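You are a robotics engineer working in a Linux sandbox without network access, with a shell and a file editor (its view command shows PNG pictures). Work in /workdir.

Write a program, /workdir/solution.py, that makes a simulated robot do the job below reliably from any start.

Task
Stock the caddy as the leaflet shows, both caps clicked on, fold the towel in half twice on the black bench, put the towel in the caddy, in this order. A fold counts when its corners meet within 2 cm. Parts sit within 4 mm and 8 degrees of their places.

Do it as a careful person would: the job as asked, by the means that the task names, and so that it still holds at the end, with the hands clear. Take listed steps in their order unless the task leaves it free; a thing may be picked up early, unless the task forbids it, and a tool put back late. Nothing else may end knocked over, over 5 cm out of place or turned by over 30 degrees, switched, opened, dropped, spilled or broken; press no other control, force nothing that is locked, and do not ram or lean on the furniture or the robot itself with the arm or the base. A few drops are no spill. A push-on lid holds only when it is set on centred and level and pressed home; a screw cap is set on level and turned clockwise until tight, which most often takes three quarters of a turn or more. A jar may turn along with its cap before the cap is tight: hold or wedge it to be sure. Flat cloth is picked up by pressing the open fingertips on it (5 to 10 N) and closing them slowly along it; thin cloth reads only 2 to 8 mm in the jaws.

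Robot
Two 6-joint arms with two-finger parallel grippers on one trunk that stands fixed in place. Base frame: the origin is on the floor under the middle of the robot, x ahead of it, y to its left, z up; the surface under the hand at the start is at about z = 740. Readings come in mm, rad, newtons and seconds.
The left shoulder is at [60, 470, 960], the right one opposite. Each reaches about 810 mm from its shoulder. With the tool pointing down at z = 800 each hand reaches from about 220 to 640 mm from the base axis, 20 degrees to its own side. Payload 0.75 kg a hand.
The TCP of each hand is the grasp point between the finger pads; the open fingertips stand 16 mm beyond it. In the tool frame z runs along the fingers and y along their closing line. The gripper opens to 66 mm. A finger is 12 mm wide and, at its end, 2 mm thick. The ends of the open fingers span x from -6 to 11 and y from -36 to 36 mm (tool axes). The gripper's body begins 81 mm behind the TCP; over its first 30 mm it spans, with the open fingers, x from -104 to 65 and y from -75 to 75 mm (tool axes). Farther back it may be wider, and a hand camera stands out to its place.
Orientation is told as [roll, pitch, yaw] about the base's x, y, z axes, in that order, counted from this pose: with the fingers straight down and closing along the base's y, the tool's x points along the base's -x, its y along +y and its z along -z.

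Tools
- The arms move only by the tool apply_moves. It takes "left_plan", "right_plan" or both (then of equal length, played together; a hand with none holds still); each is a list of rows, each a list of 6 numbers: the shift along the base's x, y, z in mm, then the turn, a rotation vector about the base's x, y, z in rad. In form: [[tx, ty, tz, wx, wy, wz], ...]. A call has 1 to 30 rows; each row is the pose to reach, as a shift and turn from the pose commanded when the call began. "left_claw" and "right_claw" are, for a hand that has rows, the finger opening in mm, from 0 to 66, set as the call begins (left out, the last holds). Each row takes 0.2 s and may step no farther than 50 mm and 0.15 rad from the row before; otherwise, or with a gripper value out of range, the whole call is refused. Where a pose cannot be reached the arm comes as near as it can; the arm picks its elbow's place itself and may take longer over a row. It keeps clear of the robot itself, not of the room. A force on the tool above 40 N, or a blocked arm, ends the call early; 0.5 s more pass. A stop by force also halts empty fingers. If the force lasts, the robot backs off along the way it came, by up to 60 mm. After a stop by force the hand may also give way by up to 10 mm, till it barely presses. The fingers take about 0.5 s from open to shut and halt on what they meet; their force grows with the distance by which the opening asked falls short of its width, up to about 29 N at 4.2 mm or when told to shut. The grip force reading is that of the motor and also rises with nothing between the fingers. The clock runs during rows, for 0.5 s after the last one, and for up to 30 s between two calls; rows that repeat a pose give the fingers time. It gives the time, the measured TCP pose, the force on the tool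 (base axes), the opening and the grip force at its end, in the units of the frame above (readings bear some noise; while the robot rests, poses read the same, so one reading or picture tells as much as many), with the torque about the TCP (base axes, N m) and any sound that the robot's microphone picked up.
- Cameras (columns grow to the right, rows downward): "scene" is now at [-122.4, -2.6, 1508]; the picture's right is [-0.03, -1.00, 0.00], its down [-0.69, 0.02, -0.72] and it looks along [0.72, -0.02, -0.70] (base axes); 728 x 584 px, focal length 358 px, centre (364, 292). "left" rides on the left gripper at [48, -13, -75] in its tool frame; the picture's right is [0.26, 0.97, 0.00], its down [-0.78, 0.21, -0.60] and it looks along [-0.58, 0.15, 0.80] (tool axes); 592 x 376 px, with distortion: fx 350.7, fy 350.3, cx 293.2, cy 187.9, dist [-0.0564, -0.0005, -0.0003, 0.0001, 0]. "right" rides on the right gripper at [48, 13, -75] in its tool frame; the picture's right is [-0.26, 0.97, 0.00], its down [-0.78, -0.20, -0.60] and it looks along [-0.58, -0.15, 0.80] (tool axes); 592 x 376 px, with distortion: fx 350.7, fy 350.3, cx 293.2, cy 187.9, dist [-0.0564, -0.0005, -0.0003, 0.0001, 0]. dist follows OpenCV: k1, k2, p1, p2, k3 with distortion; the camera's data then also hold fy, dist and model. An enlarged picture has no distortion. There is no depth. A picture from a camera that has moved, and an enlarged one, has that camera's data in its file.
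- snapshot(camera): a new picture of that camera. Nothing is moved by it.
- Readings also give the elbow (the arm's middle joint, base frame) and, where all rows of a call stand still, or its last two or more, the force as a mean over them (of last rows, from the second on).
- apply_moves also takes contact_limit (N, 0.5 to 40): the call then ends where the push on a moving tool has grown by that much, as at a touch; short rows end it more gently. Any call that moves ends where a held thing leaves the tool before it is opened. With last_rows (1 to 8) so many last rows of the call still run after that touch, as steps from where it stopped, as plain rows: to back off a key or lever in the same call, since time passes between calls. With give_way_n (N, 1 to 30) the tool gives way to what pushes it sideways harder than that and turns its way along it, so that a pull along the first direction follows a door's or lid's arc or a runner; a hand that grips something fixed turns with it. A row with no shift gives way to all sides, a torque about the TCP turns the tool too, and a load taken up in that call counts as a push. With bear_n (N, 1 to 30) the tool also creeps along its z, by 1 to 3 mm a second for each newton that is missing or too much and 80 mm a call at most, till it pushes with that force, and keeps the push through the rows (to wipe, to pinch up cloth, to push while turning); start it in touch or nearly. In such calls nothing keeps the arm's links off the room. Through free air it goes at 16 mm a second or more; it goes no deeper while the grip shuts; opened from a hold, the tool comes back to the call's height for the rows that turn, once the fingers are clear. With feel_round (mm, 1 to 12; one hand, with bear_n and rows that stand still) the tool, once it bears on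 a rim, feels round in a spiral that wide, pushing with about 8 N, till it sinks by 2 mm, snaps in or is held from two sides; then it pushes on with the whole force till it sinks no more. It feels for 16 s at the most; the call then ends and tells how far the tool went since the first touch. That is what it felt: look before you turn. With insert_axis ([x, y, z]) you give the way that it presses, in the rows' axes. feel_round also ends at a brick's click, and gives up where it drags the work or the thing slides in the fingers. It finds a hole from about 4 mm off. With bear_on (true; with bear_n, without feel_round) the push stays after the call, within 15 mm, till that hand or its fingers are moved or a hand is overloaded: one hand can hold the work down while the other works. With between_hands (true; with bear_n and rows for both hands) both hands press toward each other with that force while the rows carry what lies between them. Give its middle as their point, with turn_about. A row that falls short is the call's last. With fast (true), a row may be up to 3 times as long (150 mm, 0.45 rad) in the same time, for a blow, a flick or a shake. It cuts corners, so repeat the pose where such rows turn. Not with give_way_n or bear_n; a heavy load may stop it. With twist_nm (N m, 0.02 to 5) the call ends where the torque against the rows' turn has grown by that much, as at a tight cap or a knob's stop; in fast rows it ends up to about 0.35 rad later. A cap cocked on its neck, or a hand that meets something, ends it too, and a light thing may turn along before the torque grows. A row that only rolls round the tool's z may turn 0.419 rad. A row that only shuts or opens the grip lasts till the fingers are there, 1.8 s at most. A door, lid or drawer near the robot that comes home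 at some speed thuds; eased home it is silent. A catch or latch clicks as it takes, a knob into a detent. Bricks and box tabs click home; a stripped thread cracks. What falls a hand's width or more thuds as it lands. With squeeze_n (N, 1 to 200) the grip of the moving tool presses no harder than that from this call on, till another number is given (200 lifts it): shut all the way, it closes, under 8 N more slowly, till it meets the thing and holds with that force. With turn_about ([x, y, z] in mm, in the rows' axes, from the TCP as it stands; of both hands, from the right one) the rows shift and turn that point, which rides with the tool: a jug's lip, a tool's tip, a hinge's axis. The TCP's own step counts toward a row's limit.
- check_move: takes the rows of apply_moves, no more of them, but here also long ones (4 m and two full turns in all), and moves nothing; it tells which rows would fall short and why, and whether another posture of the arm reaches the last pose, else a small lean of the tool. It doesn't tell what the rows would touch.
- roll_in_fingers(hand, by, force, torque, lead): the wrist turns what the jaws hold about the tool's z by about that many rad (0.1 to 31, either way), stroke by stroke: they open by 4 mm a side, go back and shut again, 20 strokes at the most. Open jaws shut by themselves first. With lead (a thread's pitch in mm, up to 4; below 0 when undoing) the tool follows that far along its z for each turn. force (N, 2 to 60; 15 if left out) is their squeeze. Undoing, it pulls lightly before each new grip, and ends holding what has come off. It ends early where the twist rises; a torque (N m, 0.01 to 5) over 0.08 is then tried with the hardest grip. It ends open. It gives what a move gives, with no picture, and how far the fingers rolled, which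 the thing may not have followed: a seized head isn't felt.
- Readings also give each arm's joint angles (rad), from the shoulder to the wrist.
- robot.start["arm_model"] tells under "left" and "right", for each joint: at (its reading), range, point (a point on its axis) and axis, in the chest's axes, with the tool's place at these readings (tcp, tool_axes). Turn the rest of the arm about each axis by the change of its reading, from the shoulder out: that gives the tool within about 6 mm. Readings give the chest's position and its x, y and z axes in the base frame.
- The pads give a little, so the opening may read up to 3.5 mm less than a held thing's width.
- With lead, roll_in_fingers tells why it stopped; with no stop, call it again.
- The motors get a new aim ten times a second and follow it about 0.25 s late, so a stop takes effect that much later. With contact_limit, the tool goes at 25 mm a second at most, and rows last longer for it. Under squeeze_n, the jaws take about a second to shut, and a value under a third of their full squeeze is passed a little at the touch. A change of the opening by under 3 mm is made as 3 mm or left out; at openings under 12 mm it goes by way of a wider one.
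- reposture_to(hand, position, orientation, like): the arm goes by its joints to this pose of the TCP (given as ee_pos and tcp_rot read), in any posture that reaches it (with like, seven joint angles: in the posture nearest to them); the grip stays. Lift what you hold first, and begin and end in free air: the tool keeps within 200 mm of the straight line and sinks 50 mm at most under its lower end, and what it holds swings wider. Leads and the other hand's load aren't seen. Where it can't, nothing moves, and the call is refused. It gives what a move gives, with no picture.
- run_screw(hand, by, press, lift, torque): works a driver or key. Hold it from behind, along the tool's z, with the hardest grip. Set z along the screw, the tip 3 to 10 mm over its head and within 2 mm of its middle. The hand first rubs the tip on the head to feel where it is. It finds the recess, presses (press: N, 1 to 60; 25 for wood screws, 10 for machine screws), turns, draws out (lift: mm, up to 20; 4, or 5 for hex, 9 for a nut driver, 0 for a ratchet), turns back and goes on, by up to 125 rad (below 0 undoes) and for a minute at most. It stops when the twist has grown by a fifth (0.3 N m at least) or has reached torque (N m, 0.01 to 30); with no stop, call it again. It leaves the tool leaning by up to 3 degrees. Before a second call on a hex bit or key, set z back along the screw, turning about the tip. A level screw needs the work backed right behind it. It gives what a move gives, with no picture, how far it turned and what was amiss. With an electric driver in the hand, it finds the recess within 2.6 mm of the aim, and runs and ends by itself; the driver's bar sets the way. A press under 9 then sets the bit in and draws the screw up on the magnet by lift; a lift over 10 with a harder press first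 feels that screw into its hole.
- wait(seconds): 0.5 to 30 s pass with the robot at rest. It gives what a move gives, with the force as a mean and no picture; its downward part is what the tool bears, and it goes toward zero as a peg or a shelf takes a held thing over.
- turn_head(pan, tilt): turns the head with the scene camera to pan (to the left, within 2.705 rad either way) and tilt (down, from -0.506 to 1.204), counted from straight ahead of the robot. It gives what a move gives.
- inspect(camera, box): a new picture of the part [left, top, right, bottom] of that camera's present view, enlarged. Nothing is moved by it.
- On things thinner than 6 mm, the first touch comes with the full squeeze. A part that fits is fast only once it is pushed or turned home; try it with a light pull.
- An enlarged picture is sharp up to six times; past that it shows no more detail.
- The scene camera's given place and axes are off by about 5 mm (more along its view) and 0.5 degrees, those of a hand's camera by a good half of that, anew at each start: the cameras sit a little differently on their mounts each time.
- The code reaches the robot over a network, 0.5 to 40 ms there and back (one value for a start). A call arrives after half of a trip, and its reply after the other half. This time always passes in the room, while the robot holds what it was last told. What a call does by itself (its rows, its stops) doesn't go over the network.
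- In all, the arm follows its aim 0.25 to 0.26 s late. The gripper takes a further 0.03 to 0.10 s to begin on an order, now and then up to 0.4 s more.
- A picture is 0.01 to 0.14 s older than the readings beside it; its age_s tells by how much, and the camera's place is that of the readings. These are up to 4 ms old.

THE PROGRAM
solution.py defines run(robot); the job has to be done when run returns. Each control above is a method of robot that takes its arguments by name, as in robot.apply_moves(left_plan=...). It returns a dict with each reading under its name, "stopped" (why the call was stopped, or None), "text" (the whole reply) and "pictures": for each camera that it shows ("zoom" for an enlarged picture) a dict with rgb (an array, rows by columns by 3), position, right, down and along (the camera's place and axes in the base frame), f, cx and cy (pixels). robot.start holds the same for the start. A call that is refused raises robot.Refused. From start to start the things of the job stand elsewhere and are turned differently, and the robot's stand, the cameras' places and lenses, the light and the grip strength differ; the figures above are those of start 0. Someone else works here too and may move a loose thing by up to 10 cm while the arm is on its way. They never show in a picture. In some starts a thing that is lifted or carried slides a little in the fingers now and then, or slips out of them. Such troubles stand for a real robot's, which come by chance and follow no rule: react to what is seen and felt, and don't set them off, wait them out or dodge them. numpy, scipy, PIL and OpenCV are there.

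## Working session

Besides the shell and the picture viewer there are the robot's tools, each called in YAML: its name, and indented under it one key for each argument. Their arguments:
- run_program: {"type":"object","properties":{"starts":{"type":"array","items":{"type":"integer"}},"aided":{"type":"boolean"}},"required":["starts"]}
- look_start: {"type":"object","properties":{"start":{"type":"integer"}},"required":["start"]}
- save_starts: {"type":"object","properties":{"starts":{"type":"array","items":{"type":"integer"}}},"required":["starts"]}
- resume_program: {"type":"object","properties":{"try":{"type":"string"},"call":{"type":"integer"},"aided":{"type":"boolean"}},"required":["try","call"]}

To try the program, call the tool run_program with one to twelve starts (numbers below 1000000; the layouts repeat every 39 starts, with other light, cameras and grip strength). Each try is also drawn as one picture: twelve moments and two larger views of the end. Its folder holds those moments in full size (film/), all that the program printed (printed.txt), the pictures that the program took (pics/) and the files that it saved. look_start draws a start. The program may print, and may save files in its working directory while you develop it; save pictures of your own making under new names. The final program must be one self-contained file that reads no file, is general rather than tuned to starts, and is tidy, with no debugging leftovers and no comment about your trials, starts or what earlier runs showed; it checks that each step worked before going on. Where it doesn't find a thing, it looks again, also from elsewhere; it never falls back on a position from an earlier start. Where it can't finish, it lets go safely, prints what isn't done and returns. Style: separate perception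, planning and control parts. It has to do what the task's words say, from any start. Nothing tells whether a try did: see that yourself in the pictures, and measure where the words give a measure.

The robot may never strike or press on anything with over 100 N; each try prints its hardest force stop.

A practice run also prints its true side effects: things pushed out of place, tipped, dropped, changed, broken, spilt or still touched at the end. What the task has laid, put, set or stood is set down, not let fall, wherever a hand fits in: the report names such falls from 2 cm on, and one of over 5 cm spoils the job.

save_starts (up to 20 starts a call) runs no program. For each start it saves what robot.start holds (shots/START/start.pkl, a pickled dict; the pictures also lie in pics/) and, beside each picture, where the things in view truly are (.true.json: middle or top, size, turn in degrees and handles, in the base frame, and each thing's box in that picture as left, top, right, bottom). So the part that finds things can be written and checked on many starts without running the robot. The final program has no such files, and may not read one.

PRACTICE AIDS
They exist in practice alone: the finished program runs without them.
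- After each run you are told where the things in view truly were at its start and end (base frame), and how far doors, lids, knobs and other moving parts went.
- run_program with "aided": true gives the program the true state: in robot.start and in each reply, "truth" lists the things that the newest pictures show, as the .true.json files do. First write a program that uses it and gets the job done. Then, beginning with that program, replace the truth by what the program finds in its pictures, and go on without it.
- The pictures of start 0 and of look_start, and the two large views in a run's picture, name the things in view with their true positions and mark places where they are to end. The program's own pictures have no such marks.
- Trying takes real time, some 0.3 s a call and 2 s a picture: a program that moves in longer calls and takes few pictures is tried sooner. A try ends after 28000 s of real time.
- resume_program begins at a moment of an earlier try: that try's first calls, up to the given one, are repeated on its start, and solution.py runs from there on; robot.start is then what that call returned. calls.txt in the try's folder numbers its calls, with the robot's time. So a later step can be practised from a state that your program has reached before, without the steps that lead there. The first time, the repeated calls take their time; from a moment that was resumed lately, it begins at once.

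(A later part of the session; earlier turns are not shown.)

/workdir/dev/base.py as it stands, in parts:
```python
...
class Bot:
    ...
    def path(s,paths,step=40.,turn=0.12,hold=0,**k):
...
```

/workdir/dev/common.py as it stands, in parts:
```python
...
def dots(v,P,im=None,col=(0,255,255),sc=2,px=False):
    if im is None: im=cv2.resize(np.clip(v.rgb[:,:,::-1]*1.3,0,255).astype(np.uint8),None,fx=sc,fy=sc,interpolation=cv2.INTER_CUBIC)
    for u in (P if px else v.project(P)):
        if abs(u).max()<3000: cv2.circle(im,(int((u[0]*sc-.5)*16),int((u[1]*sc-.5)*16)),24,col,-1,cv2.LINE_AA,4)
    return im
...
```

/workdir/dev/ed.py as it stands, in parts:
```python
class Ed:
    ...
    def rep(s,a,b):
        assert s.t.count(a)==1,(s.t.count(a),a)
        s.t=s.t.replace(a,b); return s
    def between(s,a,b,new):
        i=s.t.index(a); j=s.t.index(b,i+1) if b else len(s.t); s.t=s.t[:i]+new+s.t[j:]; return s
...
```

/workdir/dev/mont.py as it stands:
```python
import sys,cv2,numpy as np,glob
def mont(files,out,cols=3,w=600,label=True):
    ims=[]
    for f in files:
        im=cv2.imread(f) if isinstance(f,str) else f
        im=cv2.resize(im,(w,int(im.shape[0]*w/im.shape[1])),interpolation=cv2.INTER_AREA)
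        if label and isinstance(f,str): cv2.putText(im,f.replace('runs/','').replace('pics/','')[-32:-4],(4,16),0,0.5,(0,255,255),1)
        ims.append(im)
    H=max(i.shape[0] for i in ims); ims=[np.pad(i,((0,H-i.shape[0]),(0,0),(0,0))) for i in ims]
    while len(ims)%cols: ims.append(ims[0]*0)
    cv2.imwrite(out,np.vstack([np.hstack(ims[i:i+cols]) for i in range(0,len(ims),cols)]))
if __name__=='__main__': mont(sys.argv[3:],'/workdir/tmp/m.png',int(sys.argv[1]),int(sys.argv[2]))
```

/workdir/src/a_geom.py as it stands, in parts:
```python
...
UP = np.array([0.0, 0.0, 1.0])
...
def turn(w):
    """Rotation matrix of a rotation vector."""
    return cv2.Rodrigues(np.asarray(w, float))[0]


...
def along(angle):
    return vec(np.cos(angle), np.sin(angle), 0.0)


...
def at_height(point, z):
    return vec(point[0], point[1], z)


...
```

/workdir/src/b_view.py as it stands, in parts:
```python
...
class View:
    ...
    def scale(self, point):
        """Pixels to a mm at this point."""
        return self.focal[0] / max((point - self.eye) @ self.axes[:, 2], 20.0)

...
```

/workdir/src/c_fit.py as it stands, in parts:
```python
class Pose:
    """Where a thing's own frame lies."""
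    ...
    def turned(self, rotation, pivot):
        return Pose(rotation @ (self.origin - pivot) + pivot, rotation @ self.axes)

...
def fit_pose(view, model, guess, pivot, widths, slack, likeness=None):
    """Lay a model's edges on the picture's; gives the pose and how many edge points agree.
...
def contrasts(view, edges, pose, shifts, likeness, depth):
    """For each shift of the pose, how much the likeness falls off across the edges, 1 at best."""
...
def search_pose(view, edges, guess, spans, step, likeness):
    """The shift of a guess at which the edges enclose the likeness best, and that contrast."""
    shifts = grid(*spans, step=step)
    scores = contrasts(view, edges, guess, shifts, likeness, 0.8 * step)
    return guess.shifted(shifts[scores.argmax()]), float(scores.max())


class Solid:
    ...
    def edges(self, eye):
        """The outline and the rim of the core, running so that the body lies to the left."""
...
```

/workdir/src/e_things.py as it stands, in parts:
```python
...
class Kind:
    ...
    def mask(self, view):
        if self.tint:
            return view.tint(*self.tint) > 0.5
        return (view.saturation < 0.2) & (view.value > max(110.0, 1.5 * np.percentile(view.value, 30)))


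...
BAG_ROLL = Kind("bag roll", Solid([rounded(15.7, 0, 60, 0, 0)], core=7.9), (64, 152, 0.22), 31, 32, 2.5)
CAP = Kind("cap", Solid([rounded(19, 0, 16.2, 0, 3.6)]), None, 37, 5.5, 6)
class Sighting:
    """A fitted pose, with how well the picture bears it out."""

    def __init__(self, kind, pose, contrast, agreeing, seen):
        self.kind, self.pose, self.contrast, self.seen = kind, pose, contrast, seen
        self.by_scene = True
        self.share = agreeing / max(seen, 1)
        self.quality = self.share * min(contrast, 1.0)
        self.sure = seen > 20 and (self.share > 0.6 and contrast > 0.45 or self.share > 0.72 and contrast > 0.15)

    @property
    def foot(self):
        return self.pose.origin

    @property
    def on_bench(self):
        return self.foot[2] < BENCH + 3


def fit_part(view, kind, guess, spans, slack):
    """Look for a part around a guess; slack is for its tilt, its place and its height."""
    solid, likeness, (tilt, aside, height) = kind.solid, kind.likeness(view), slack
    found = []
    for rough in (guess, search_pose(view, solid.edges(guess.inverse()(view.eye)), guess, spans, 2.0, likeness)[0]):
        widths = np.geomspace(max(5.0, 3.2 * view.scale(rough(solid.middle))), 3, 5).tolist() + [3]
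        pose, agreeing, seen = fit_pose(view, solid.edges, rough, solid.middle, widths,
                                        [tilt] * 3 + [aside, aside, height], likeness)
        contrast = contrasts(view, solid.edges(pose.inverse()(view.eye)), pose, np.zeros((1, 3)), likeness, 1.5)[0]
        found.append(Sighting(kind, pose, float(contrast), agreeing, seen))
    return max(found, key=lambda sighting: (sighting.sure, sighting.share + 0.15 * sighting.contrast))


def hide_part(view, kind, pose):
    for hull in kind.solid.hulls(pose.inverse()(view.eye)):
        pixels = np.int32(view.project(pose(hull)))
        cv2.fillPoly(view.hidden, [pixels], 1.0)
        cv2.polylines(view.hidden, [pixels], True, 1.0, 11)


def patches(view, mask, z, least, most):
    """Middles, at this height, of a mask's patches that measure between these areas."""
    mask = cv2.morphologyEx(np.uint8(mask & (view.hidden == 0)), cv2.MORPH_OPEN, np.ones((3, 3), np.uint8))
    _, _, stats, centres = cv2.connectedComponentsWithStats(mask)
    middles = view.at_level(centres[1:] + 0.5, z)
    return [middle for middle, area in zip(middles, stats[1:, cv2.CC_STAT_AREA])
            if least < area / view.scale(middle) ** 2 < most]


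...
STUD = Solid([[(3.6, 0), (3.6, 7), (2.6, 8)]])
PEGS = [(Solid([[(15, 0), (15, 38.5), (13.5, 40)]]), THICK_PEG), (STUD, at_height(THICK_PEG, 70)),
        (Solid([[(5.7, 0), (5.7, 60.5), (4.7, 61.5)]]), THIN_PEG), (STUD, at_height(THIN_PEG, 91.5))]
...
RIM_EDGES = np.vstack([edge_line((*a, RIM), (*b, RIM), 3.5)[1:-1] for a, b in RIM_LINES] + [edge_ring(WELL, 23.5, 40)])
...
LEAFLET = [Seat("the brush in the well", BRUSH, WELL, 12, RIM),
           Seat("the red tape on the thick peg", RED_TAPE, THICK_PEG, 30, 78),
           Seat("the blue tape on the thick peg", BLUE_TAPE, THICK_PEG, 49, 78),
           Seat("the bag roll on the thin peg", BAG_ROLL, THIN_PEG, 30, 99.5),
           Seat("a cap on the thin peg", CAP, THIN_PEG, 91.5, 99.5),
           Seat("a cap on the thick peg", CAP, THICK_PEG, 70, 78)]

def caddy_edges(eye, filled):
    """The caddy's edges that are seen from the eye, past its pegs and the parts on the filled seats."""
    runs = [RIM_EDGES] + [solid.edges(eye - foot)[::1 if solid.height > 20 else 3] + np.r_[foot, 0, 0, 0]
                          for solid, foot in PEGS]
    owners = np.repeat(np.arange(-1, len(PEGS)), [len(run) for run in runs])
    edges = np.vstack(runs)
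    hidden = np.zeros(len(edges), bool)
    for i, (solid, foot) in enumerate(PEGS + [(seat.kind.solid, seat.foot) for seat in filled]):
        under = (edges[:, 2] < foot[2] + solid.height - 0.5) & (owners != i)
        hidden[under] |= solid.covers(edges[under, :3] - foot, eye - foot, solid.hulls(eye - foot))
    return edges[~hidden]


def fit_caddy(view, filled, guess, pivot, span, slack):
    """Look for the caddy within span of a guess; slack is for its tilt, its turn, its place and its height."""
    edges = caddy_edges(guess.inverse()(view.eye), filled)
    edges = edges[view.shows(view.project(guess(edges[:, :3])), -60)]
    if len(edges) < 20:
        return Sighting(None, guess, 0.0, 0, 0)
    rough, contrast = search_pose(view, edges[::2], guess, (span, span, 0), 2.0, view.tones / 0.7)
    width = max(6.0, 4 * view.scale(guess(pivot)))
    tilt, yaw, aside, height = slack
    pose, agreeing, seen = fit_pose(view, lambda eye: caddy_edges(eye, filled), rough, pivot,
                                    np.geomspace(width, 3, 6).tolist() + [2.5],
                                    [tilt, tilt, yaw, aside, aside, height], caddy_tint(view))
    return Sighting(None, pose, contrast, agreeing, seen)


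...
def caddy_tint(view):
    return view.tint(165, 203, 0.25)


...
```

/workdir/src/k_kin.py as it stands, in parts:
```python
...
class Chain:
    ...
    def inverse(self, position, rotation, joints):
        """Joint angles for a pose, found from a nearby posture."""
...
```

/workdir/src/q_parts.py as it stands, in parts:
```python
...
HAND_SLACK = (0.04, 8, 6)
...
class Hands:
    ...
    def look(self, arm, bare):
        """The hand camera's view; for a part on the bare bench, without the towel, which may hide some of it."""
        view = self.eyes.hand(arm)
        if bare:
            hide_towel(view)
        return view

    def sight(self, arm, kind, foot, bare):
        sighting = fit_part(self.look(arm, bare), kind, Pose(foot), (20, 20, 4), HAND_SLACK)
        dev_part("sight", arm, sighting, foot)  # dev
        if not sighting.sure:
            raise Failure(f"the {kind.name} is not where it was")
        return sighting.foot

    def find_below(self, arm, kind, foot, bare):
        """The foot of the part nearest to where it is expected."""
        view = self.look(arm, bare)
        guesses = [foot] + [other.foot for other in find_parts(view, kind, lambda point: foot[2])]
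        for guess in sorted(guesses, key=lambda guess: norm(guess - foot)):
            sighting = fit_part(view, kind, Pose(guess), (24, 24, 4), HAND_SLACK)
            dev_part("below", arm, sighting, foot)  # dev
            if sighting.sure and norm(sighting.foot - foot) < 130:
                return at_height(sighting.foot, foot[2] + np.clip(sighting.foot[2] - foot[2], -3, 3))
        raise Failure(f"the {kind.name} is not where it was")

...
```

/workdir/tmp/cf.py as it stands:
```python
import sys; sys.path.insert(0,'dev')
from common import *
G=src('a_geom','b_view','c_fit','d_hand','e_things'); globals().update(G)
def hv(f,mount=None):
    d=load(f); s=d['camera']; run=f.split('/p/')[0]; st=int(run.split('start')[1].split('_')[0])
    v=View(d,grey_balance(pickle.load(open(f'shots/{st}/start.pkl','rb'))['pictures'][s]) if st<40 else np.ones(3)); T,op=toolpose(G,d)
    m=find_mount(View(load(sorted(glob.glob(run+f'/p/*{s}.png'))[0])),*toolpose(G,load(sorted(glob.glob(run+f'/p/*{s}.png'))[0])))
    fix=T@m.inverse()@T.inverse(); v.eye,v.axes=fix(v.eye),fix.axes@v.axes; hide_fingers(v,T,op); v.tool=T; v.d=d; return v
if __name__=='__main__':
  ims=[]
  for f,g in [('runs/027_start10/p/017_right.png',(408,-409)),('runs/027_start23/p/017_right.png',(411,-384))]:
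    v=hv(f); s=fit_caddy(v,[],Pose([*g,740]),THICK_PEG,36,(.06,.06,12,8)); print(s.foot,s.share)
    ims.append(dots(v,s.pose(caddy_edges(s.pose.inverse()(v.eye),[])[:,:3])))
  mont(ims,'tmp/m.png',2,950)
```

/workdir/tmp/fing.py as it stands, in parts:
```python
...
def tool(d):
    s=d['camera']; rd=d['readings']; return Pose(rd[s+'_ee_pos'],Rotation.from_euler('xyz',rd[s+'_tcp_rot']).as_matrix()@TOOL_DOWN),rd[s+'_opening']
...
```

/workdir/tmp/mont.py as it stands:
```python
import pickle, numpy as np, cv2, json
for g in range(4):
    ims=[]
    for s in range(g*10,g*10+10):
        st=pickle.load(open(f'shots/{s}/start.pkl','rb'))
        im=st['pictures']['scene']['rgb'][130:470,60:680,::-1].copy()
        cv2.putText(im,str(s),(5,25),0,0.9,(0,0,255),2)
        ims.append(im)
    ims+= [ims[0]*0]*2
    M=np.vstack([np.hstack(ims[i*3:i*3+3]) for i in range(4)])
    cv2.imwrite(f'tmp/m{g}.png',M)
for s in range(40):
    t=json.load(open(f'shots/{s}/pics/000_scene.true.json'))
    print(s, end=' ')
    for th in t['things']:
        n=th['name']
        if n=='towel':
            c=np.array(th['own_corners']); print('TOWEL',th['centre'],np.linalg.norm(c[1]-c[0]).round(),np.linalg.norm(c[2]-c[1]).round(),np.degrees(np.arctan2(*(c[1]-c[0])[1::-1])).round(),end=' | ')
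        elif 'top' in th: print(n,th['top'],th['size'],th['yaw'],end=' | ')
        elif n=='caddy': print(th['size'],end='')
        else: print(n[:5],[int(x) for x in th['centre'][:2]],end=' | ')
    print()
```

```bash
cd /workdir; grep -n -E "cap" runs/037_start6/log.txt | head -3 | cut -c1-100; awk '/grasp right cap/{f=1} f' runs/037_start6/log.txt | grep -vE "^(survey|scene|settled|check)" | cut -c1-230 | head -90
```

```text
8:survey blue tape [370.3, 434.1, 740.0] 0.84 brush [696.5, 374.0, 740.0] 0.93 red tape [468.4, 461.
16:survey blue tape [370.4, 434.1, 740.0] 0.85 brush [696.5, 374.0, 740.0] 0.92 red tape [468.4, 460
47:survey blue tape [370.5, 434.2, 740.0] 0.85 brush [450.6, -53.5, 746.0] 0.84 red tape [468.4, 460
grasp right cap [444.7, 7.8, 746.0] yaw 0.88 lean 0.28 shift 0.0
 # 252 279.8 apply R [438.7, -14.9, 838.6] F [-7.5, -10.4, 1.2] op 53.1 {'right_claw': 53} 
below cap [449.1, 3.4, 745.7] d [-1.93, 0.66, 0.16] q 1.0 1.0 56 tilt 0.5 ERR [1.09, -4.64, 0.66] 0
 # 254 281.6 apply R [444.3, -1.7, 787.5] F [-9.1, -9.6, 1.9] op 53.1  
below cap [450.7, 3.4, 745.3] d [1.57, 0.05, -0.34] q 1.0 1.0 64 tilt 0.8 ERR [2.65, -4.59, 0.32] 0
 # 256 283.0 apply R [449.0, 3.6, 767.1] F [-8.3, -11.2, 3.4] op 53.1  
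 # 257 283.8 apply R [449.4, 4.0, 770.0] F [-5.1, -8.4, 0.9] op 53.1  
sight cap [451.2, 3.2, 745.2] d [0.54, -0.16, -0.11] q 1.0 0.99 64 tilt 0.9 ERR [3.19, -4.75, 0.22] 0
miss [1.43, -1.19, -1.7]
 # 259 285.4 apply R [449.9, 4.4, 770.1] F [-1.3, -0.7, 0.8] op 36.5 {'right_claw': 0.0, 'squeeze_n': 200} 
carry at 50.5
 # 260 289.5 apply R [589.7, -451.8, 815.4] F [-7.7, 0.5, 1.7] op 36.5  
held cap [7.2, 0.5, 23.5] d [0.2, 0.5, -0.35] dax [-1.09, -0.77, 0.34] q 1.0 1.0 48 true [590.0, -449.0, 790.0] 0
track [504.2, -373.4, 740.2] yaw -0.3 tilt 0.5 q 0.9 0.95 392 true [510.0, -375.0, 744.0] -90.0
 # 263 291.9 apply R [673.6, -452.4, 881.1] F [-16.1, 0.7, -0.2] op 36.5  
 # 264 292.7 apply R [673.4, -452.3, 872.8] F [1.9, -0.7, 2.7] op 36.5  
 # 265 293.4 apply R [673.1, -452.6, 870.0] F [-8.4, 1.7, 0.5] op 36.5  
 # 266 294.1 apply R [673.5, -452.2, 872.1] F [-3.3, 1.6, -3.7] op 36.5  
 # 267 294.9 apply R [674.0, -452.5, 872.9] F [16.6, 0.4, -1.2] op 36.5  
held cap [7.3, 0.4, 23.5] d [0.06, -0.12, -0.02] dax [0.02, -0.98, 0.02] q 0.98 0.79 48 true [673.0, -450.0, 848.0] 2
above [511.4, -378.0, 741.2] yaw 0.1 tilt 0.0 q 0.87 0.79 45 d [-0.4, 0.01, -1.3] true [510.0, -375.0, 744.0] -90.0
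line up miss [0.1, -0.08, 15.64] tilt 0.98
true miss [0.6, -0.4, 16.5] 2
 # 269 295.8 apply R [674.4, -453.2, 869.3] F [8.5, -0.2, 1.3] op 36.5  
 # 270 309.4 apply R [673.3, -451.4, 855.5] F [5.5, 0.4, 4.0] op 36.7 {'bear_n': 16, 'insert_axis': [0.0, 0.0, -1.0], 'feel_round': 5} ['the right tool went since the first touch: [-3.4, 1.6, -7.9]', 'stopped in row 4 (right hand)
 # 271 318.7 apply R [675.7, -451.9, 854.7] F [3.7, 0.0, -1.6] op 36.8 {'bear_n': 24, 'insert_axis': [0.0, 0.0, -1.0], 'feel_round': 4} ['the right tool went since the first touch: [2.5, -0.4, -1.3]', 'heard: snap', 'stopped in ro
 # 272 319.6 apply R [674.0, -452.2, 854.0] F [-6.9, 0.0, -1.1] op 52.8 {'right_claw': 53.0} 
let go cap [676.7, -452.6, 832.0] d [-1.76, -0.11, 1.77] q 0.94 0.51 64 tilt 1.7 ERR [0.66, -3.59, 0.01] 0
 # 274 320.9 apply R [674.1, -452.2, 887.1] F [14.4, -0.2, -2.9] op 52.8  
 # 275 321.6 repos R [669.5, -452.2, 881.1] F [7.6, -0.4, 1.1] op 52.8 {'hand': 'right'} 
true miss [-0.65, 1.77, 0.5] 0
 # 276 324.6 apply R [340.1, -479.6, 1030.0] F [5.5, 0.3, 0.1] op 52.8  
seated cap [0.48, 0.59, -0.26] 0.35 0.98 0.69
grasp left cap [516.9, 272.5, 740.0] yaw -0.41 lean 0.16 shift 0.0
 # 283 330.6 apply L [509.3, 277.0, 830.8] F [-8.4, 4.0, 1.2] op 53.1 {'left_claw': 53} 
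below cap [518.0, 275.8, 740.0] d [-0.64, 2.65, 0.76] q 1.0 0.96 64 tilt 1.1 ERR [-1.0, 2.82, -0.03] 0
 # 285 332.5 apply L [515.3, 274.6, 781.6] F [-4.3, 1.1, 1.7] op 53.1  
below cap [518.3, 273.4, 739.7] d [0.25, -2.38, -0.29] q 1.0 0.94 64 tilt 1.2 ERR [-0.75, 0.44, -0.32] 0
 # 287 333.8 apply L [520.1, 272.8, 760.8] F [-8.6, 2.6, 3.1] op 53.1  
 # 288 334.6 apply L [521.6, 272.5, 762.1] F [-6.5, 2.9, 1.2] op 53.1  
sight cap [518.8, 273.0, 739.5] d [0.54, -0.43, -0.19] q 0.94 0.96 64 tilt 1.0 ERR [-0.21, 0.01, -0.51] 0
miss [-2.31, 0.29, -0.08]
 # 290 335.6 apply L [522.6, 272.3, 762.2] F [-6.4, 2.4, 1.7] op 37.0 {'left_claw': 0.0, 'squeeze_n': 200} 
relay [450.6, 7.2, 746.0] lean 0.16
carry at 24.0
 # 291 338.6 apply L [453.7, 4.8, 783.7] F [-11.0, 13.9, 1.5] op 37.0  
held cap [7.0, -0.2, 21.5] d [-0.48, -0.16, -0.25] dax [-1.09, -1.0, 0.2] q 1.0 1.0 48 true [452.0, 6.0, 761.0] 0
 # 293 339.5 apply L [453.7, 4.5, 783.9] F [-4.5, 6.1, 1.4] op 37.0  
 # 294 340.4 apply L [451.2, 5.6, 767.8] F [-3.9, 4.9, 3.5] op 37.0  
 # 295 341.1 apply L [451.2, 5.7, 767.6] F [-7.8, 9.7, 2.9] op 37.0  
drop from [[449.0, 7.0, 745.0], 1] [0.64, -0.05, 0.13, -0.09, 0.81]
 # 296 342.5 apply L [450.7, 5.7, 767.6] F [-3.9, 5.0, -0.1] op 53.1 {'left_claw': 53.0} 
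let go cap [447.5, 9.1, 745.9] d [-1.1, 0.74, 0.67] q 1.0 1.0 64 tilt 1.2 ERR [-0.47, 1.14, 0.94] 0
 # 298 343.7 apply L [449.4, 8.2, 784.4] F [8.2, -8.3, -4.8] op 53.1  
 # 299 348.1 apply L [340.2, 479.2, 1029.5] F [-0.5, -0.5, -4.8] op 53.1  
grasp right cap [444.0, 8.4, 746.0] yaw 0.88 lean 0.32 shift 0.0
 # 304 354.3 apply R [436.1, -16.6, 838.9] F [-7.8, -10.1, 1.4] op 52.8 {'right_claw': 53} 
below cap [448.4, 3.6, 745.9] d [-2.01, 0.17, 0.48] q 1.0 1.0 54 tilt 0.5 ERR [0.43, -4.42, 0.91] 0
 # 306 356.1 apply R [442.7, -1.8, 788.2] F [-7.6, -9.2, 2.5] op 52.8  
below cap [450.3, 3.4, 745.1] d [1.89, -0.14, -0.76] q 1.0 0.99 64 tilt 0.8 ERR [2.31, -4.56, 0.15] 0
 # 308 357.4 apply R [447.6, 4.0, 767.0] F [-8.4, -8.8, 3.0] op 52.8  
 # 309 358.1 apply R [450.0, 3.6, 768.3] F [-4.3, -4.1, -0.3] op 52.8  
 # 310 358.8 apply R [450.3, 3.3, 768.4] F [0.3, -0.9, -1.5] op 52.8  
sight cap [450.9, 3.7, 745.4] d [0.63, 0.23, 0.23] q 1.0 0.97 64 tilt 0.9 ERR [2.94, -4.33, 0.38] 0
miss [0.05, -0.35, 0.18]
 # 312 359.9 apply R [450.7, 3.4, 768.0] F [3.6, 4.1, 1.2] op 36.8 {'right_claw': 0.0, 'squeeze_n': 200} 
carry at 50.5
 # 313 363.6 apply R [592.1, -383.5, 813.2] F [-9.7, -0.9, 1.6] op 36.8  
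held cap [7.7, 0.2, 22.2] d [0.83, 0.22, 0.64] dax [-0.39, -0.45, 0.14] q 1.0 0.99 48 true [592.0, -380.0, 790.0] 1
track [506.9, -377.0, 740.2] yaw 0.7 tilt 0.5 q 0.85 0.91 367 true [513.0, -379.0, 744.0] -89.0
 # 316 365.8 apply R [675.8, -382.7, 858.7] F [-17.2, -1.3, 0.0] op 36.8  
 # 317 366.5 apply R [677.9, -382.6, 851.2] F [-16.5, -1.1, 0.1] op 36.8  
held cap [7.6, 0.3, 22.3] d [-0.13, 0.06, 0.1] dax [-0.42, -0.59, 0.16] q 1.0 0.75 48 true [677.0, -380.0, 827.0] 2
above [513.4, -374.9, 741.9] yaw 1.3 tilt 0.0 q 0.82 0.73 39 d [-1.22, 7.94, -0.59] true [513.0, -379.0, 744.0] -89.0
line up miss [1.94, -7.41, 15.75] tilt 0.7
true miss [1.56, 0.14, 17.0] 2
 # 319 367.4 apply R [675.6, -376.1, 848.6] F [18.8, 1.7, -2.9] op 36.8  
 # 320 368.2 apply R [675.0, -375.3, 849.7] F [13.3, 1.4, -2.5] op 36.8  
held cap [7.5, 0.5, 22.1] d [-0.13, 0.2, -0.13] dax [0.01, -0.21, 0.0] q 1.0 0.8 48 true [674.0, -372.0, 826.0] 2
above [513.6, -375.4, 741.5] yaw 1.4 tilt 0.0 q 0.74 0.7 34 d [0.17, -0.26, -0.42] true [513.0, -379.0, 744.0] -89.0
line up miss [-0.77, 0.21, 14.83] tilt 0.21
true miss [-1.3, 8.19, 16.0] 2
 # 322 369.2 apply R [675.2, -375.4, 842.4] F [1.6, -0.2, 3.4] op 36.8  
 # 323 386.7 apply R [671.0, -378.8, 839.1] F [2.9, 2.1, 11.5] op 36.5 {'bear_n': 16, 'insert_axis': [0.0, 0.0, -1.0], 'feel_round': 5} ['the right tool went since the first touch: [-6.5, -3.3, -2.1]']
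 # 324 403.4 apply R [670.0, -379.4, 838.9] F [-4.4, -0.6, 12.5] op 36.5 {'bear_n': 24, 'insert_axis': [0.0, 0.0, -1.0], 'feel_round': 4} ['the right tool went since the first touch: [-1.0, -0.6, -0.4]']
 # 325 404.6 apply R [665.6, -379.0, 845.9] F [-0.1, 0.0, -5.4] op 36.5  
 # 326 405.4 repos R [676.3, -378.4, 851.9] F [13.3, 1.8, -2.9] op 36.5 {'hand': 'right'} 
track [506.6, -377.1, 740.2] yaw 0.7 tilt 0.5 q 0.93 1.0 367 true [512.0, -379.0, 744.0] -89.0
 # 328 406.7 apply R [675.5, -383.2, 849.4] F [-15.1, -2.4, -0.2] op 36.5  
 # 329 407.4 apply R [676.4, -383.6, 849.4] F [-3.0, -0.8, -0.6] op 36.5  
```

```bash
cd /workdir; grep -E "^(above|line up|true miss|RES FAIL|hand caddy|skew|track)" runs/037_start6/log.txt | tail -52 | cut -c1-150; python3 dev/mont.py 2 700 runs/037_start6/p/318_right.png runs/037_start6/p/321_right.png runs/037_start6/p/268_right.png $(ls runs/037_start6/p/*_right.png | awk -F/ '{split($NF,a,"_"); if (a[1]>329) print}' | head -1)
```

```text
RES FAIL 552 the cap does not go on
hand caddy [507.7, -387.5, 743.9] yaw 4.4 tilt 2.1 q 0.92 0.99 152 d [-1.61, 4.69, -2.56] true [510.0, -386.0, 744.0] -87.0
skew [-1.0, -1.79, -1.73] caddy [512.3, -387.3, 741.0]
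track [502.7, -384.7, 739.9] yaw 2.6 tilt 0.2 q 0.83 0.91 368 true [510.0, -386.0, 744.0] -87.0
above [510.6, -383.7, 740.8] yaw 2.9 tilt 0.0 q 0.81 0.71 37 d [-1.71, 4.36, -0.15] true [510.0, -386.0, 744.0] -87.0
line up miss [1.3, -4.0, 14.76] tilt 0.57
true miss [1.64, 0.41, 15.0] 2
above [511.1, -379.0, 740.3] yaw 2.9 tilt 0.0 q 0.83 0.73 36 d [0.48, 4.64, -0.49] true [510.0, -386.0, 744.0] -87.0
line up miss [-1.02, -4.4, 14.96] tilt 0.38
true miss [-0.15, 4.51, 15.0] 1
above [510.3, -378.8, 740.9] yaw 2.9 tilt 0.0 q 0.75 0.69 36 d [-0.74, 0.25, 0.54] true [510.0, -386.0, 744.0] -87.0
line up miss [0.67, -0.28, 14.85] tilt 0.25
true miss [1.11, 9.45, 15.0] 1
track [502.6, -384.7, 739.9] yaw 2.7 tilt 0.3 q 0.89 0.99 368 true [510.0, -386.0, 744.0] -87.0
above [510.2, -384.7, 741.3] yaw 2.8 tilt 0.0 q 0.83 0.73 35 d [-2.09, 3.13, 0.31] true [510.0, -386.0, 744.0] -87.0
line up miss [2.22, -3.17, 16.2] tilt 0.84
true miss [1.64, 0.41, 17.0] 2
above [509.6, -379.1, 741.9] yaw 2.7 tilt 0.1 q 0.84 0.74 37 d [-0.59, 5.28, 0.6] true [510.0, -386.0, 744.0] -87.0
line up miss [1.03, -5.41, 14.78] tilt 0.25
true miss [0.8, 3.46, 16.0] 1
above [509.9, -385.7, 741.9] yaw 2.7 tilt 0.2 q 0.85 0.64 34 d [0.24, -6.57, -0.03] true [510.0, -386.0, 744.0] -87.0
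line up miss [0.48, 6.27, 14.57] tilt 0.45
true miss [0.06, 8.5, 16.0] 1
above [508.8, -377.6, 742.6] yaw 2.7 tilt 0.2 q 0.85 0.76 40 d [-1.06, 8.24, 0.64] true [510.0, -386.0, 744.0] -87.0
line up miss [1.75, -10.75, 13.96] tilt 0.46
true miss [0.59, -0.54, 16.0] 1
track [502.6, -384.7, 739.9] yaw 2.7 tilt 0.3 q 0.91 1.0 368 true [510.0, -386.0, 744.0] -87.0
above [510.8, -380.4, 740.9] yaw 2.8 tilt 0.0 q 0.87 0.71 38 d [-1.5, 7.36, -0.11] true [510.0, -386.0, 744.0] -87.0
line up miss [1.55, -7.39, 15.62] tilt 0.1
true miss [0.59, -0.54, 17.0] 26
above [511.6, -390.1, 739.9] yaw 2.8 tilt 0.1 q 0.91 0.69 33 d [0.74, -9.72, -0.84] true [510.0, -386.0, 744.0] -87.0
line up miss [1.43, 11.66, 16.68] tilt 0.54
true miss [1.11, 9.45, 17.0] 26
above [510.9, -388.0, 740.9] yaw 2.7 tilt 0.1 q 0.95 0.72 37 d [-0.7, 1.84, 0.93] true [510.0, -386.0, 744.0] -87.0
line up miss [0.73, -2.89, 15.32] tilt 0.21
true miss [-0.57, -3.48, 17.0] 26
above [513.2, -390.1, 739.5] yaw 2.7 tilt 0.1 q 0.97 0.72 35 d [2.32, -1.94, -1.44] true [510.0, -386.0, 744.0] -87.0
line up miss [-1.92, 2.04, 17.19] tilt 0.26
true miss [-0.41, -0.48, 18.0] 26
true miss [-0.47, -1.48, 0.0] 0
track [502.9, -384.7, 739.8] yaw 2.6 tilt 0.3 q 0.91 1.0 327 true [510.0, -386.0, 744.0] -87.0
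track [502.9, -384.7, 739.8] yaw 2.7 tilt 0.3 q 0.91 1.0 327 true [510.0, -386.0, 744.0] -87.0
track [503.0, -384.7, 739.8] yaw 2.7 tilt 0.3 q 0.93 1.0 327 true [510.0, -386.0, 744.0] -87.0
track [503.0, -384.7, 739.8] yaw 2.7 tilt 0.3 q 0.92 1.0 327 true [510.0, -386.0, 744.0] -87.0
track [502.9, -382.8, 739.8] yaw 2.5 tilt 0.4 q 0.86 0.94 328 true [510.0, -386.0, 744.0] -87.0
RES FAIL 751 the towel's edge is not where it should be
track [503.0, -384.7, 739.8] yaw 2.7 tilt 0.4 q 0.86 0.95 327 true [510.0, -386.0, 744.0] -87.0
RES FAIL 758 the towel's edge is not where it should be
track [503.0, -384.7, 739.8] yaw 2.7 tilt 0.4 q 0.85 0.95 327 true [510.0, -386.0, 744.0] -87.0
RES FAIL 765 the towel's edge is not where it should be
track [502.9, -382.8, 739.8] yaw 2.5 tilt 0.4 q 0.86 0.95 327 true [510.0, -386.0, 744.0] -87.0
RES FAIL 772 the towel's edge is not where it should be
```

```bash
cd /workdir; for d in runs/037_*; do echo $d $(grep -E "^above" $d/log.txt | sed -E 's/.* q ([0-9.]+) ([0-9.]+) ([0-9]+) d \[([-0-9.]+), ([-0-9.]+).*/\1,\3:\4,\5/' | awk -F'[:,]' '{printf "%s,%s:%.0f,%.0f ",$1,$2,$3,$4}' | cut -c1-260); done
```

```text
runs/037_start12 0.69,122:-0,1 0.84,141:-1,0 0.88,136:-0,0 0.8,122:-3,1 0.77,125:0,0 0.87,124:-1,-1 0.88,118:0,-0 0.92,85:-2,-1 0.93,86:0,-0 0.9,87:-0,0 0.89,88:-0,-0 0.77,48:-2,3 0.52,48:6,-0
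runs/037_start13 0.76,107:-1,2 0.77,97:-0,-1 0.75,109:0,-0 0.89,130:-0,3 0.84,129:0,0 0.76,116:-2,4 0.8,121:0,-1 0.96,100:2,3 0.94,99:-0,-0 1.0,94:0,0 0.9,77:2,3 0.92,78:-0,0 0.92,76:0,-0 0.72,32:-1,5
runs/037_start17 0.7,105:-1,1 0.76,128:-4,2 0.78,128:0,0 0.77,117:-1,1 0.81,117:-0,0 0.94,109:1,-2 0.84,82:-0,-2 0.86,80:-1,0 0.89,79:0,0 0.8,30:-3,3 0.62,40:7,-1
runs/037_start26 0.89,133:-1,1 0.8,134:-1,0 0.81,135:0,-0 0.78,130:-0,0 0.81,112:0,3 0.9,119:0,-2 0.93,115:0,-0 0.88,112:1,2 0.88,118:-0,-1 0.84,94:4,-0 0.86,104:-1,-0 0.82,68:3,-1 0.79,68:-0,1 0.7,40:4,1
runs/037_start3 0.77,133:-1,0 0.84,122:-0,0 0.75,142:-2,2 0.81,129:2,-1 0.79,130:0,-0 0.77,132:0,0 0.87,117:-1,1 0.89,89:-1,0 0.88,84:-0,-0 0.58,48:0,1
runs/037_start31 0.68,104:-1,-0 0.76,96:-2,-0 0.77,103:0,-0 0.8,101:1,0 0.79,133:-1,1 0.82,124:-0,0 0.77,115:-3,2 0.78,115:1,0 0.73,115:0,0 0.83,115:1,0 0.93,108:0,0 0.92,111:-0,0 0.87,78:-2,0 0.86,77:-0,0 0.34,41:10,3
runs/037_start32 0.69,125:-2,1 0.83,132:-3,3 0.85,128:-0,-0 0.8,122:-1,3 0.87,124:1,-1
runs/037_start35 0.81,116:-2,-0 0.84,129:-2,1 0.86,121:-0,1 0.97,107:0,2 0.9,79:-0,1 0.81,48:-2,-0 0.89,38:1,-1
runs/037_start36 0.74,114:-2,1 0.83,109:-0,0 0.62,112:-3,2 0.57,118:-2,3 0.94,93:1,-3 0.87,99:-0,-0 0.88,67:-1,-3 0.89,66:1,1 0.89,66:0,0 0.74,31:-2,2 0.63,41:2,-1 0.74,39:1,1 0.76,37:-1,1
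runs/037_start5 0.75,116:-0,-0 0.88,128:-1,1 0.87,119:-1,2 0.81,123:2,-1 0.83,122:0,0 0.87,121:0,-1
runs/037_start6 0.79,78:0,-2 0.85,73:0,0 0.94,63:0,-0 0.82,122:-1,-0 0.88,120:1,-1 0.85,120:-1,-0 0.49,43:11,-6 0.87,45:-0,0 0.82,39:-1,8 0.74,34:0,-0 0.94,36:-2,1 0.76,37:0,7 0.88,33:0,-7 0.78,37:-0,8 0.77,39:-1,10 0.78,32:0,-2 0.88,32:-0,-7 0.92,36:0,5 0.83,35:-2,2 0.78,41:
runs/037_start8 0.75,117:-1,0 0.82,119:-0,0 0.77,124:-2,2 0.87,125:2,-2 0.77,124:0,0 0.82,114:-5,3 0.8,126:2,-2 0.82,120:-0,-0 0.94,103:-0,-1 0.9,80:-1,-1 0.39,49:-8,2
```

View /workdir/tmp/m.png

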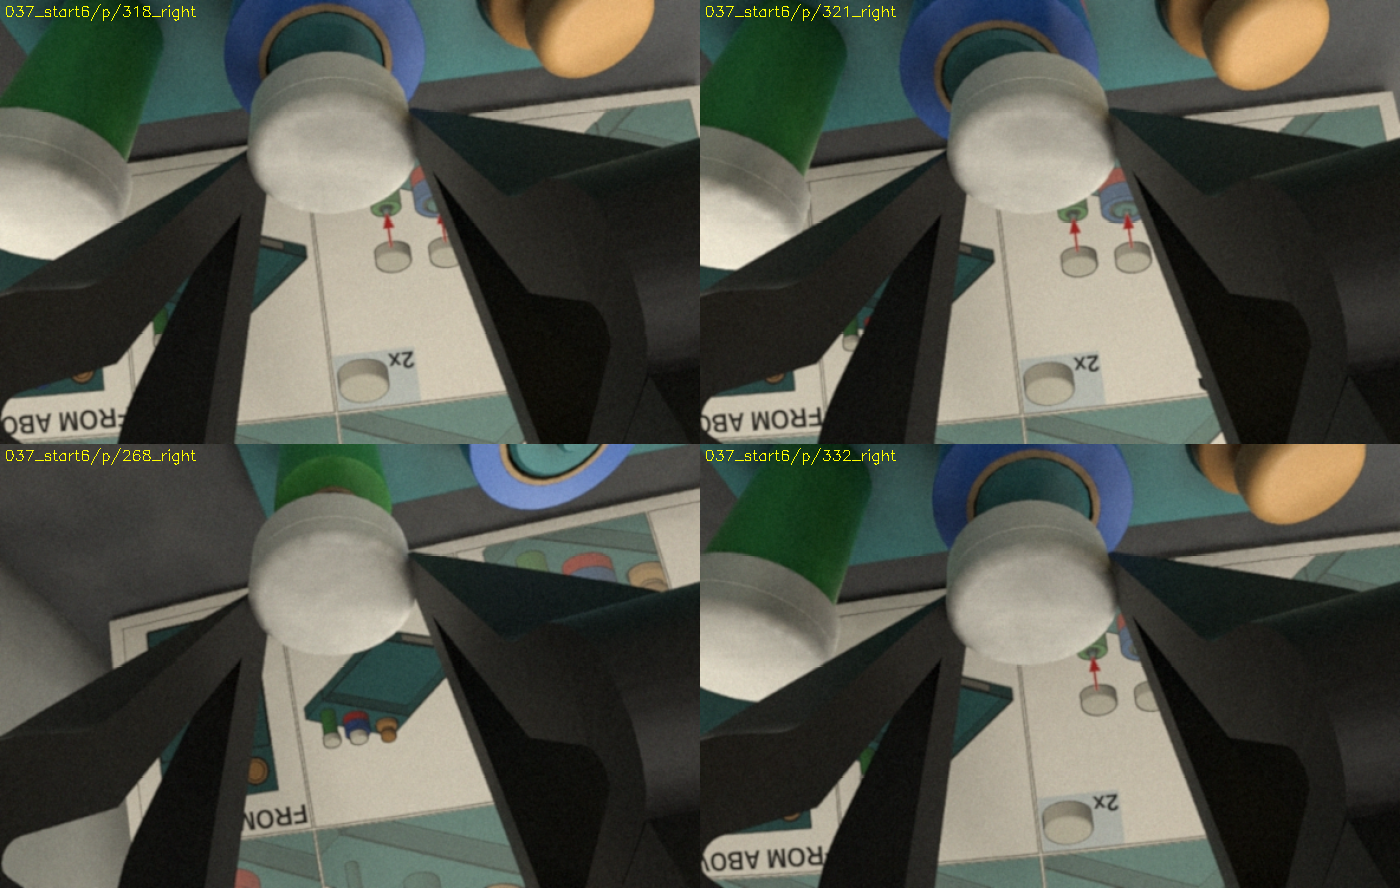

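```bash
cd /workdir; cat dev/ed.py dev/pics.py; for s in 13 17 3 31 35 36; do grep -B8 -E "^seated" runs/037_start$s/log.txt | grep -E "^(true miss|seated)" | cut -c1-60 | paste - - | sed 's/true miss//; s/seated//' | head -6; done | head -40
```

```text
class Ed:
    def __init__(s,name): s.f=f'/workdir/src/{name}.py'; s.t=open(s.f).read()
    def rep(s,a,b):
        assert s.t.count(a)==1,(s.t.count(a),a)
        s.t=s.t.replace(a,b); return s
    def between(s,a,b,new):
        i=s.t.index(a); j=s.t.index(b,i+1) if b else len(s.t); s.t=s.t[:i]+new+s.t[j:]; return s
    def __enter__(s): return s
    def __exit__(s,t,*a):
        if t is None: open(s.f,'w').write(s.t)
import glob
def pics(run):
    out=[]
    for l in open(run+'/log.txt'):
        if l.startswith('PIC'):
            _,n,side,tag=l.strip().split(' ',3); out.append((f'{run}/p/{int(n):03d}_{side}.png',side,tag))
    return out
if __name__=='__main__':
    import sys,re
    print(*[f for f,s,t in pics(sys.argv[1]) if re.search(sys.argv[2],s+' '+t)])
 [-0.4, -1.0, 0.0] 0	 bru [0.04, -1.29, 0.42] 0.24 0.94 0.9
 [0.6, 0.0, -0.5] 0	 red [-0.03, 0.6, 1.14] 0.94 0.77 0.78
 [0.6, 0.0, -0.5] 0	 blu [-0.5, 0.01, 0.94] 0.4 0.94 1.0
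 [-0.4, 1.6, 0.0] 0	 bag [0.81, 0.82, 0.3] 0.66 0.95 0.91
 [-0.4, 1.6, 0.5] 0	 cap [2.39, 0.22, -1.64] 0.64 1.0 0.93
 [-0.4, 0.0, 0.0] 0	 cap [0.64, 0.53, -0.04] 0.78 1.0 1.0
 [-0.4, -2.0, 0.0] 0	 bru [0.31, -2.94, -0.75] 0.24 0.85 0.89
 [0.6, 1.0, -0.5] 0	 red [1.66, -0.15, -0.58] 0.61 0.85 0.77
 [-0.4, 0.0, -0.5] 0	 blu [-0.3, -0.25, -0.13] 0.36 0.98 1.0
 [-0.4, 0.6, 0.0] 0	 bag [-1.16, 1.71, 0.93] 0.96 0.93 0.9
 [-0.4, 0.6, 0.5] 0	 cap [1.0, 1.14, -0.38] 0.63 0.98 0.92
 [-0.4, 0.0, 0.0] 0	 cap [0.8, 0.38, -0.65] 0.68 0.98 0.97
 [-2.4, 0.0, 0.0] 0	 bru [-0.74, -0.29, -0.48] 0.18 0.96 0.88
 [-0.4, 0.0, -0.5] 0	 red [-0.36, 0.52, 1.09] 1.04 0.73 0.78
 [0.6, 0.0, -0.5] 0	 blu [-0.59, 0.69, 1.62] 0.63 0.96 1.0
 [-0.4, 0.6, 0.0] 0	 bag [-0.73, 0.82, -0.26] 0.31 0.97 0.91
 [-0.4, 0.6, 0.5] 0	 cap [-0.62, 1.07, 0.97] 0.29 1.0 0.95
 [-0.4, 0.0, 0.0] 0	 cap [-0.19, 0.14, 0.44] 0.02 1.0 1.0
 [-2.4, -1.0, 0.0] 0	 bru [1.71, -2.81, -2.46] 0.5 0.94 0.87
 [0.6, 0.0, -0.5] 0	 red [0.22, 0.17, 1.11] 0.23 0.86 0.78
 [-0.4, 1.0, -0.5] 0	 blu [-0.06, 0.2, -0.03] 0.53 0.97 1.0
 [-1.4, 0.6, 0.0] 0	 bag [0.36, 0.72, -1.11] 0.27 0.93 0.89
 [-0.4, 0.6, 0.5] 0	 cap [2.53, 0.14, -1.87] 1.02 0.97 0.89
 [-0.4, 0.0, 0.0] 0	 cap [0.37, -0.03, -0.32] 1.54 1.0 0.96
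 [-2.4, 0.0, 0.0] 0	 bru [-1.55, 0.7, 0.77] 0.04 0.89 0.89
 [-0.4, 1.0, -0.5] 0	 red [-2.7, 2.91, 3.89] 1.14 0.62 0.75
 [-0.4, 0.0, -0.5] 0	 blu [-3.22, 2.04, 4.59] 1.26 0.8 1.0
 [0.6, 0.6, 0.0] 0	 bag [-0.5, 1.13, 1.66] 0.2 0.9 0.89
 [-1.4, -0.4, 0.5] 0	 cap [-0.2, -0.11, 1.92] 1.13 0.95 0.82
 [-0.4, -1.0, 0.0] 0	 cap [-0.74, -0.23, 1.64] 0.87 1.0 0.94
 [-2.4, 1.0, 0.0] 0	 bru [-3.5, 1.83, 2.83] 0.1 0.93 0.91
 [0.6, 0.0, -0.5] 0	 red [-0.88, 0.79, 2.92] 1.88 0.6 0.77
 [-0.4, 1.0, -0.5] 0	 blu [-0.94, 1.15, 2.37] 1.63 0.82 1.0
 [-0.4, 1.6, 0.0] 0	 bag [-0.64, 1.26, 1.11] 0.18 0.81 0.9
 [-0.4, 0.6, 0.5] 0	 cap [-2.51, 1.88, 4.4] 0.82 1.0 0.96
 [-0.4, 0.0, 0.0] 0	 cap [-1.99, 0.8, 3.43] 0.5 0.98 0.98
```

```bash
cd /workdir; cat > tmp/e.py <<'E'
import sys; sys.path.insert(0,'dev')
from ed import Ed
with Ed('e_things') as e:
    e.between('def fit_part(','def hide_part(','''def fit_part(view, kind, guess, spans, slack):
    """Look for a part around a guess; slack is for its tilt, its place and its height."""
    solid, likeness, (tilt, aside, height) = kind.solid, kind.likeness(view), slack

    def searched(pose, within):
        return search_pose(view, solid.edges(pose.inverse()(view.eye)), pose, within, 2.0, likeness)[0]

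    def fitted(rough):
        widths = np.geomspace(max(5.0, 3.2 * view.scale(rough(solid.middle))), 3, 5).tolist() + [3]
        pose, agreeing, seen = fit_pose(view, solid.edges, rough, solid.middle, widths,
                                        [tilt] * 3 + [aside, aside, height], likeness)
        contrast = contrasts(view, solid.edges(pose.inverse()(view.eye)), pose, np.zeros((1, 3)), likeness, 1.5)[0]
        return Sighting(kind, pose, float(contrast), agreeing, seen)

    def merit(sighting):
        return sighting.sure, sighting.share + 0.15 * sighting.contrast

    best = max(fitted(guess), fitted(searched(guess, spans)), key=merit)
    if best.share < 0.85 and tilt > 0.03:
        middle = best.pose(solid.middle)
        tilted = [Pose(middle - axes @ solid.middle, axes)
                  for axes in (turn(0.1 * along(angle)) @ guess.axes for angle in np.arange(6) * np.pi / 3)]
        others = [fitted(searched(pose, (8, 8, 6))) for pose in tilted]
        best = max([best] + [other for other in others if other.share > best.share + 0.08], key=merit)
    return best


''')
    e.rep('''    @property
    def on_bench(self):''','''    @property
    def under_grip(self):
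        """The foot of an upright part that would be gripped at the same point."""
        return self.pose(self.kind.tips * UP) - self.kind.tips * UP

    @property
    def on_bench(self):''')
    e.between('def caddy_edges(','    owners =','''def caddy_edges(eye, filled):
    """The edges of the caddy and of the parts on its filled seats, as far as they are seen from the eye."""
    solids = PEGS + [(seat.kind.solid, seat.foot) for seat in filled]
    runs = [RIM_EDGES] + [solid.edges(eye - foot)[::3 if solid is STUD else 1] + np.r_[foot, 0, 0, 0]
                          for solid, foot in solids]
''')
    e.rep("np.arange(-1, len(PEGS))","np.arange(-1, len(solids))")
    e.rep("enumerate(PEGS + [(seat.kind.solid, seat.foot) for seat in filled])","enumerate(solids)")
    e.rep('''    tilt, yaw, aside, height = slack
''','''    tilt, yaw, aside, height = slack
    likeness = np.max([caddy_tint(view)] + [np.float32(2) * seat.kind.mask(view) for seat in filled], axis=0)
''')
    e.rep("[tilt, tilt, yaw, aside, aside, height], caddy_tint(view))","[tilt, tilt, yaw, aside, aside, height], likeness)")
with Ed('q_parts') as e:
    e.rep('''        return sighting.foot

    def find_below''','''        return sighting.under_grip

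    def find_below''')
    e.rep('''        view = self.look(arm, bare)
        guesses = [foot]''','''        view = self.look(arm, bare)
        leeway = 3 + 18 * (1 - view.tool.axes[2, 2] ** 2)
        guesses = [foot]''')
    e.rep("(24, 24, 4), HAND_SLACK)","(24, 24, leeway + 1), HAND_SLACK)")
    e.rep("return at_height(sighting.foot, foot[2] + np.clip(sighting.foot[2] - foot[2], -3, 3))","return at_height(sighting.under_grip, foot[2] + np.clip(sighting.foot[2] - foot[2], -leeway, leeway))")
E
python3 tmp/e.py; cat > tmp/a5.py <<'E'
import sys; sys.path.insert(0,'/workdir/tmp')
from cf import *
ims=[]
for f,g,z in [('037_start5/p/215_left',(775,286,743),17),('037_start5/p/224_left',(763,208,743),17),('037_start32/p/215_right',(304.7,-5.2,745.5),4),('037_start26/p/242_right',(336,3,750),4)]:
    v=hv('runs/'+f+'.png'); t=time.time(); s=fit_part(v,BAG_ROLL,Pose(g),(20,20,z),(0.04,8,6)); print(s.foot,s.under_grip,np.degrees(s.pose.tilt),s.share,s.contrast,s.seen,time.time()-t)
    im=dots(v,s.pose(BAG_ROLL.solid.edges(s.pose.inverse()(v.eye))[:,:3]),col=(0,0,255)); ims.append(im)
for n,filled in ((318,5),(321,5),(268,4),(332,5)):
    v=hv(f'runs/037_start6/p/{n}_right.png'); skew=turn(np.radians([-1,-1.8,-1.7])); 
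    c=fit_part(v,CAP,v.tool@Pose([7.5,.4,22.5],v.tool.axes.T),(8,2,10),(.06,4,4)); hide_part(v,CAP,c.pose)
    for dy in (0,5,-5):
      g=Pose([514.4,-382.8+dy,742.5] if n!=268 else [511.8,-378+dy,742.5],turn(np.radians(1.3 if n!=268 else 0)*UP)).turned(skew.T,v.tool.origin); seat=LEAFLET[filled]
      s=fit_caddy(v,LEAFLET[:filled],g,at_height(seat.foot,seat.top),8,(.004,.02,4,1.5)); print(n,s.pose.inverse()(c.foot)-seat.foot,s.share,s.seen)
    ims.append(dots(v,s.pose(caddy_edges(s.pose.inverse()(v.eye),LEAFLET[:filled])[:,:3]),col=(0,0,255)))
mont(ims,'tmp/m.png',2,700)
E
python3 tmp/a5.py
```

```text
[775.73 286.44 757.19] [775.26 287.92 757.15] 2.7762682406138626 0.9397590361445783 0.8908471716455666 83 0.12882590293884277
[760.76 209.6  759.98] [763.81 210.08 759.83] 5.533616500091359 0.9 0.9790377807617188 50 0.19233179092407227
[307.15  -5.2  745.64] [309.02  -4.81 745.59] 3.412656443881444 0.9540229885057471 0.7791376223509339 87 0.15850186347961426
[335.49   3.65 749.15] [338.01   0.48 748.89] 7.2654968799362845 1.0 0.7072824478149414 80 0.15294265747070312
318 [ 0.79  0.09 17.99] 0.7025316455696202 158
318 [ 0.79  0.08 17.98] 0.7088607594936709 158
318 [ 0.8   0.08 17.99] 0.7025316455696202 158
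321 [-1.71  7.71 16.61] 0.7682926829268293 164
321 [-1.71  7.71 16.6 ] 0.774390243902439 164
321 [-1.71  7.71 16.6 ] 0.7621951219512195 164
268 [ 1.52 -1.8  14.56] 0.6703296703296703 91
268 [ 1.52 -1.81 14.55] 0.6593406593406593 91
268 [ 1.48 -1.81 14.55] 0.6483516483516484 91
332 [ 0.   -1.87 19.79] 0.6975308641975309 162
332 [ 0.01 -1.88 19.79] 0.6975308641975309 162
332 [ 0.   -1.87 19.79] 0.7037037037037037 162
```

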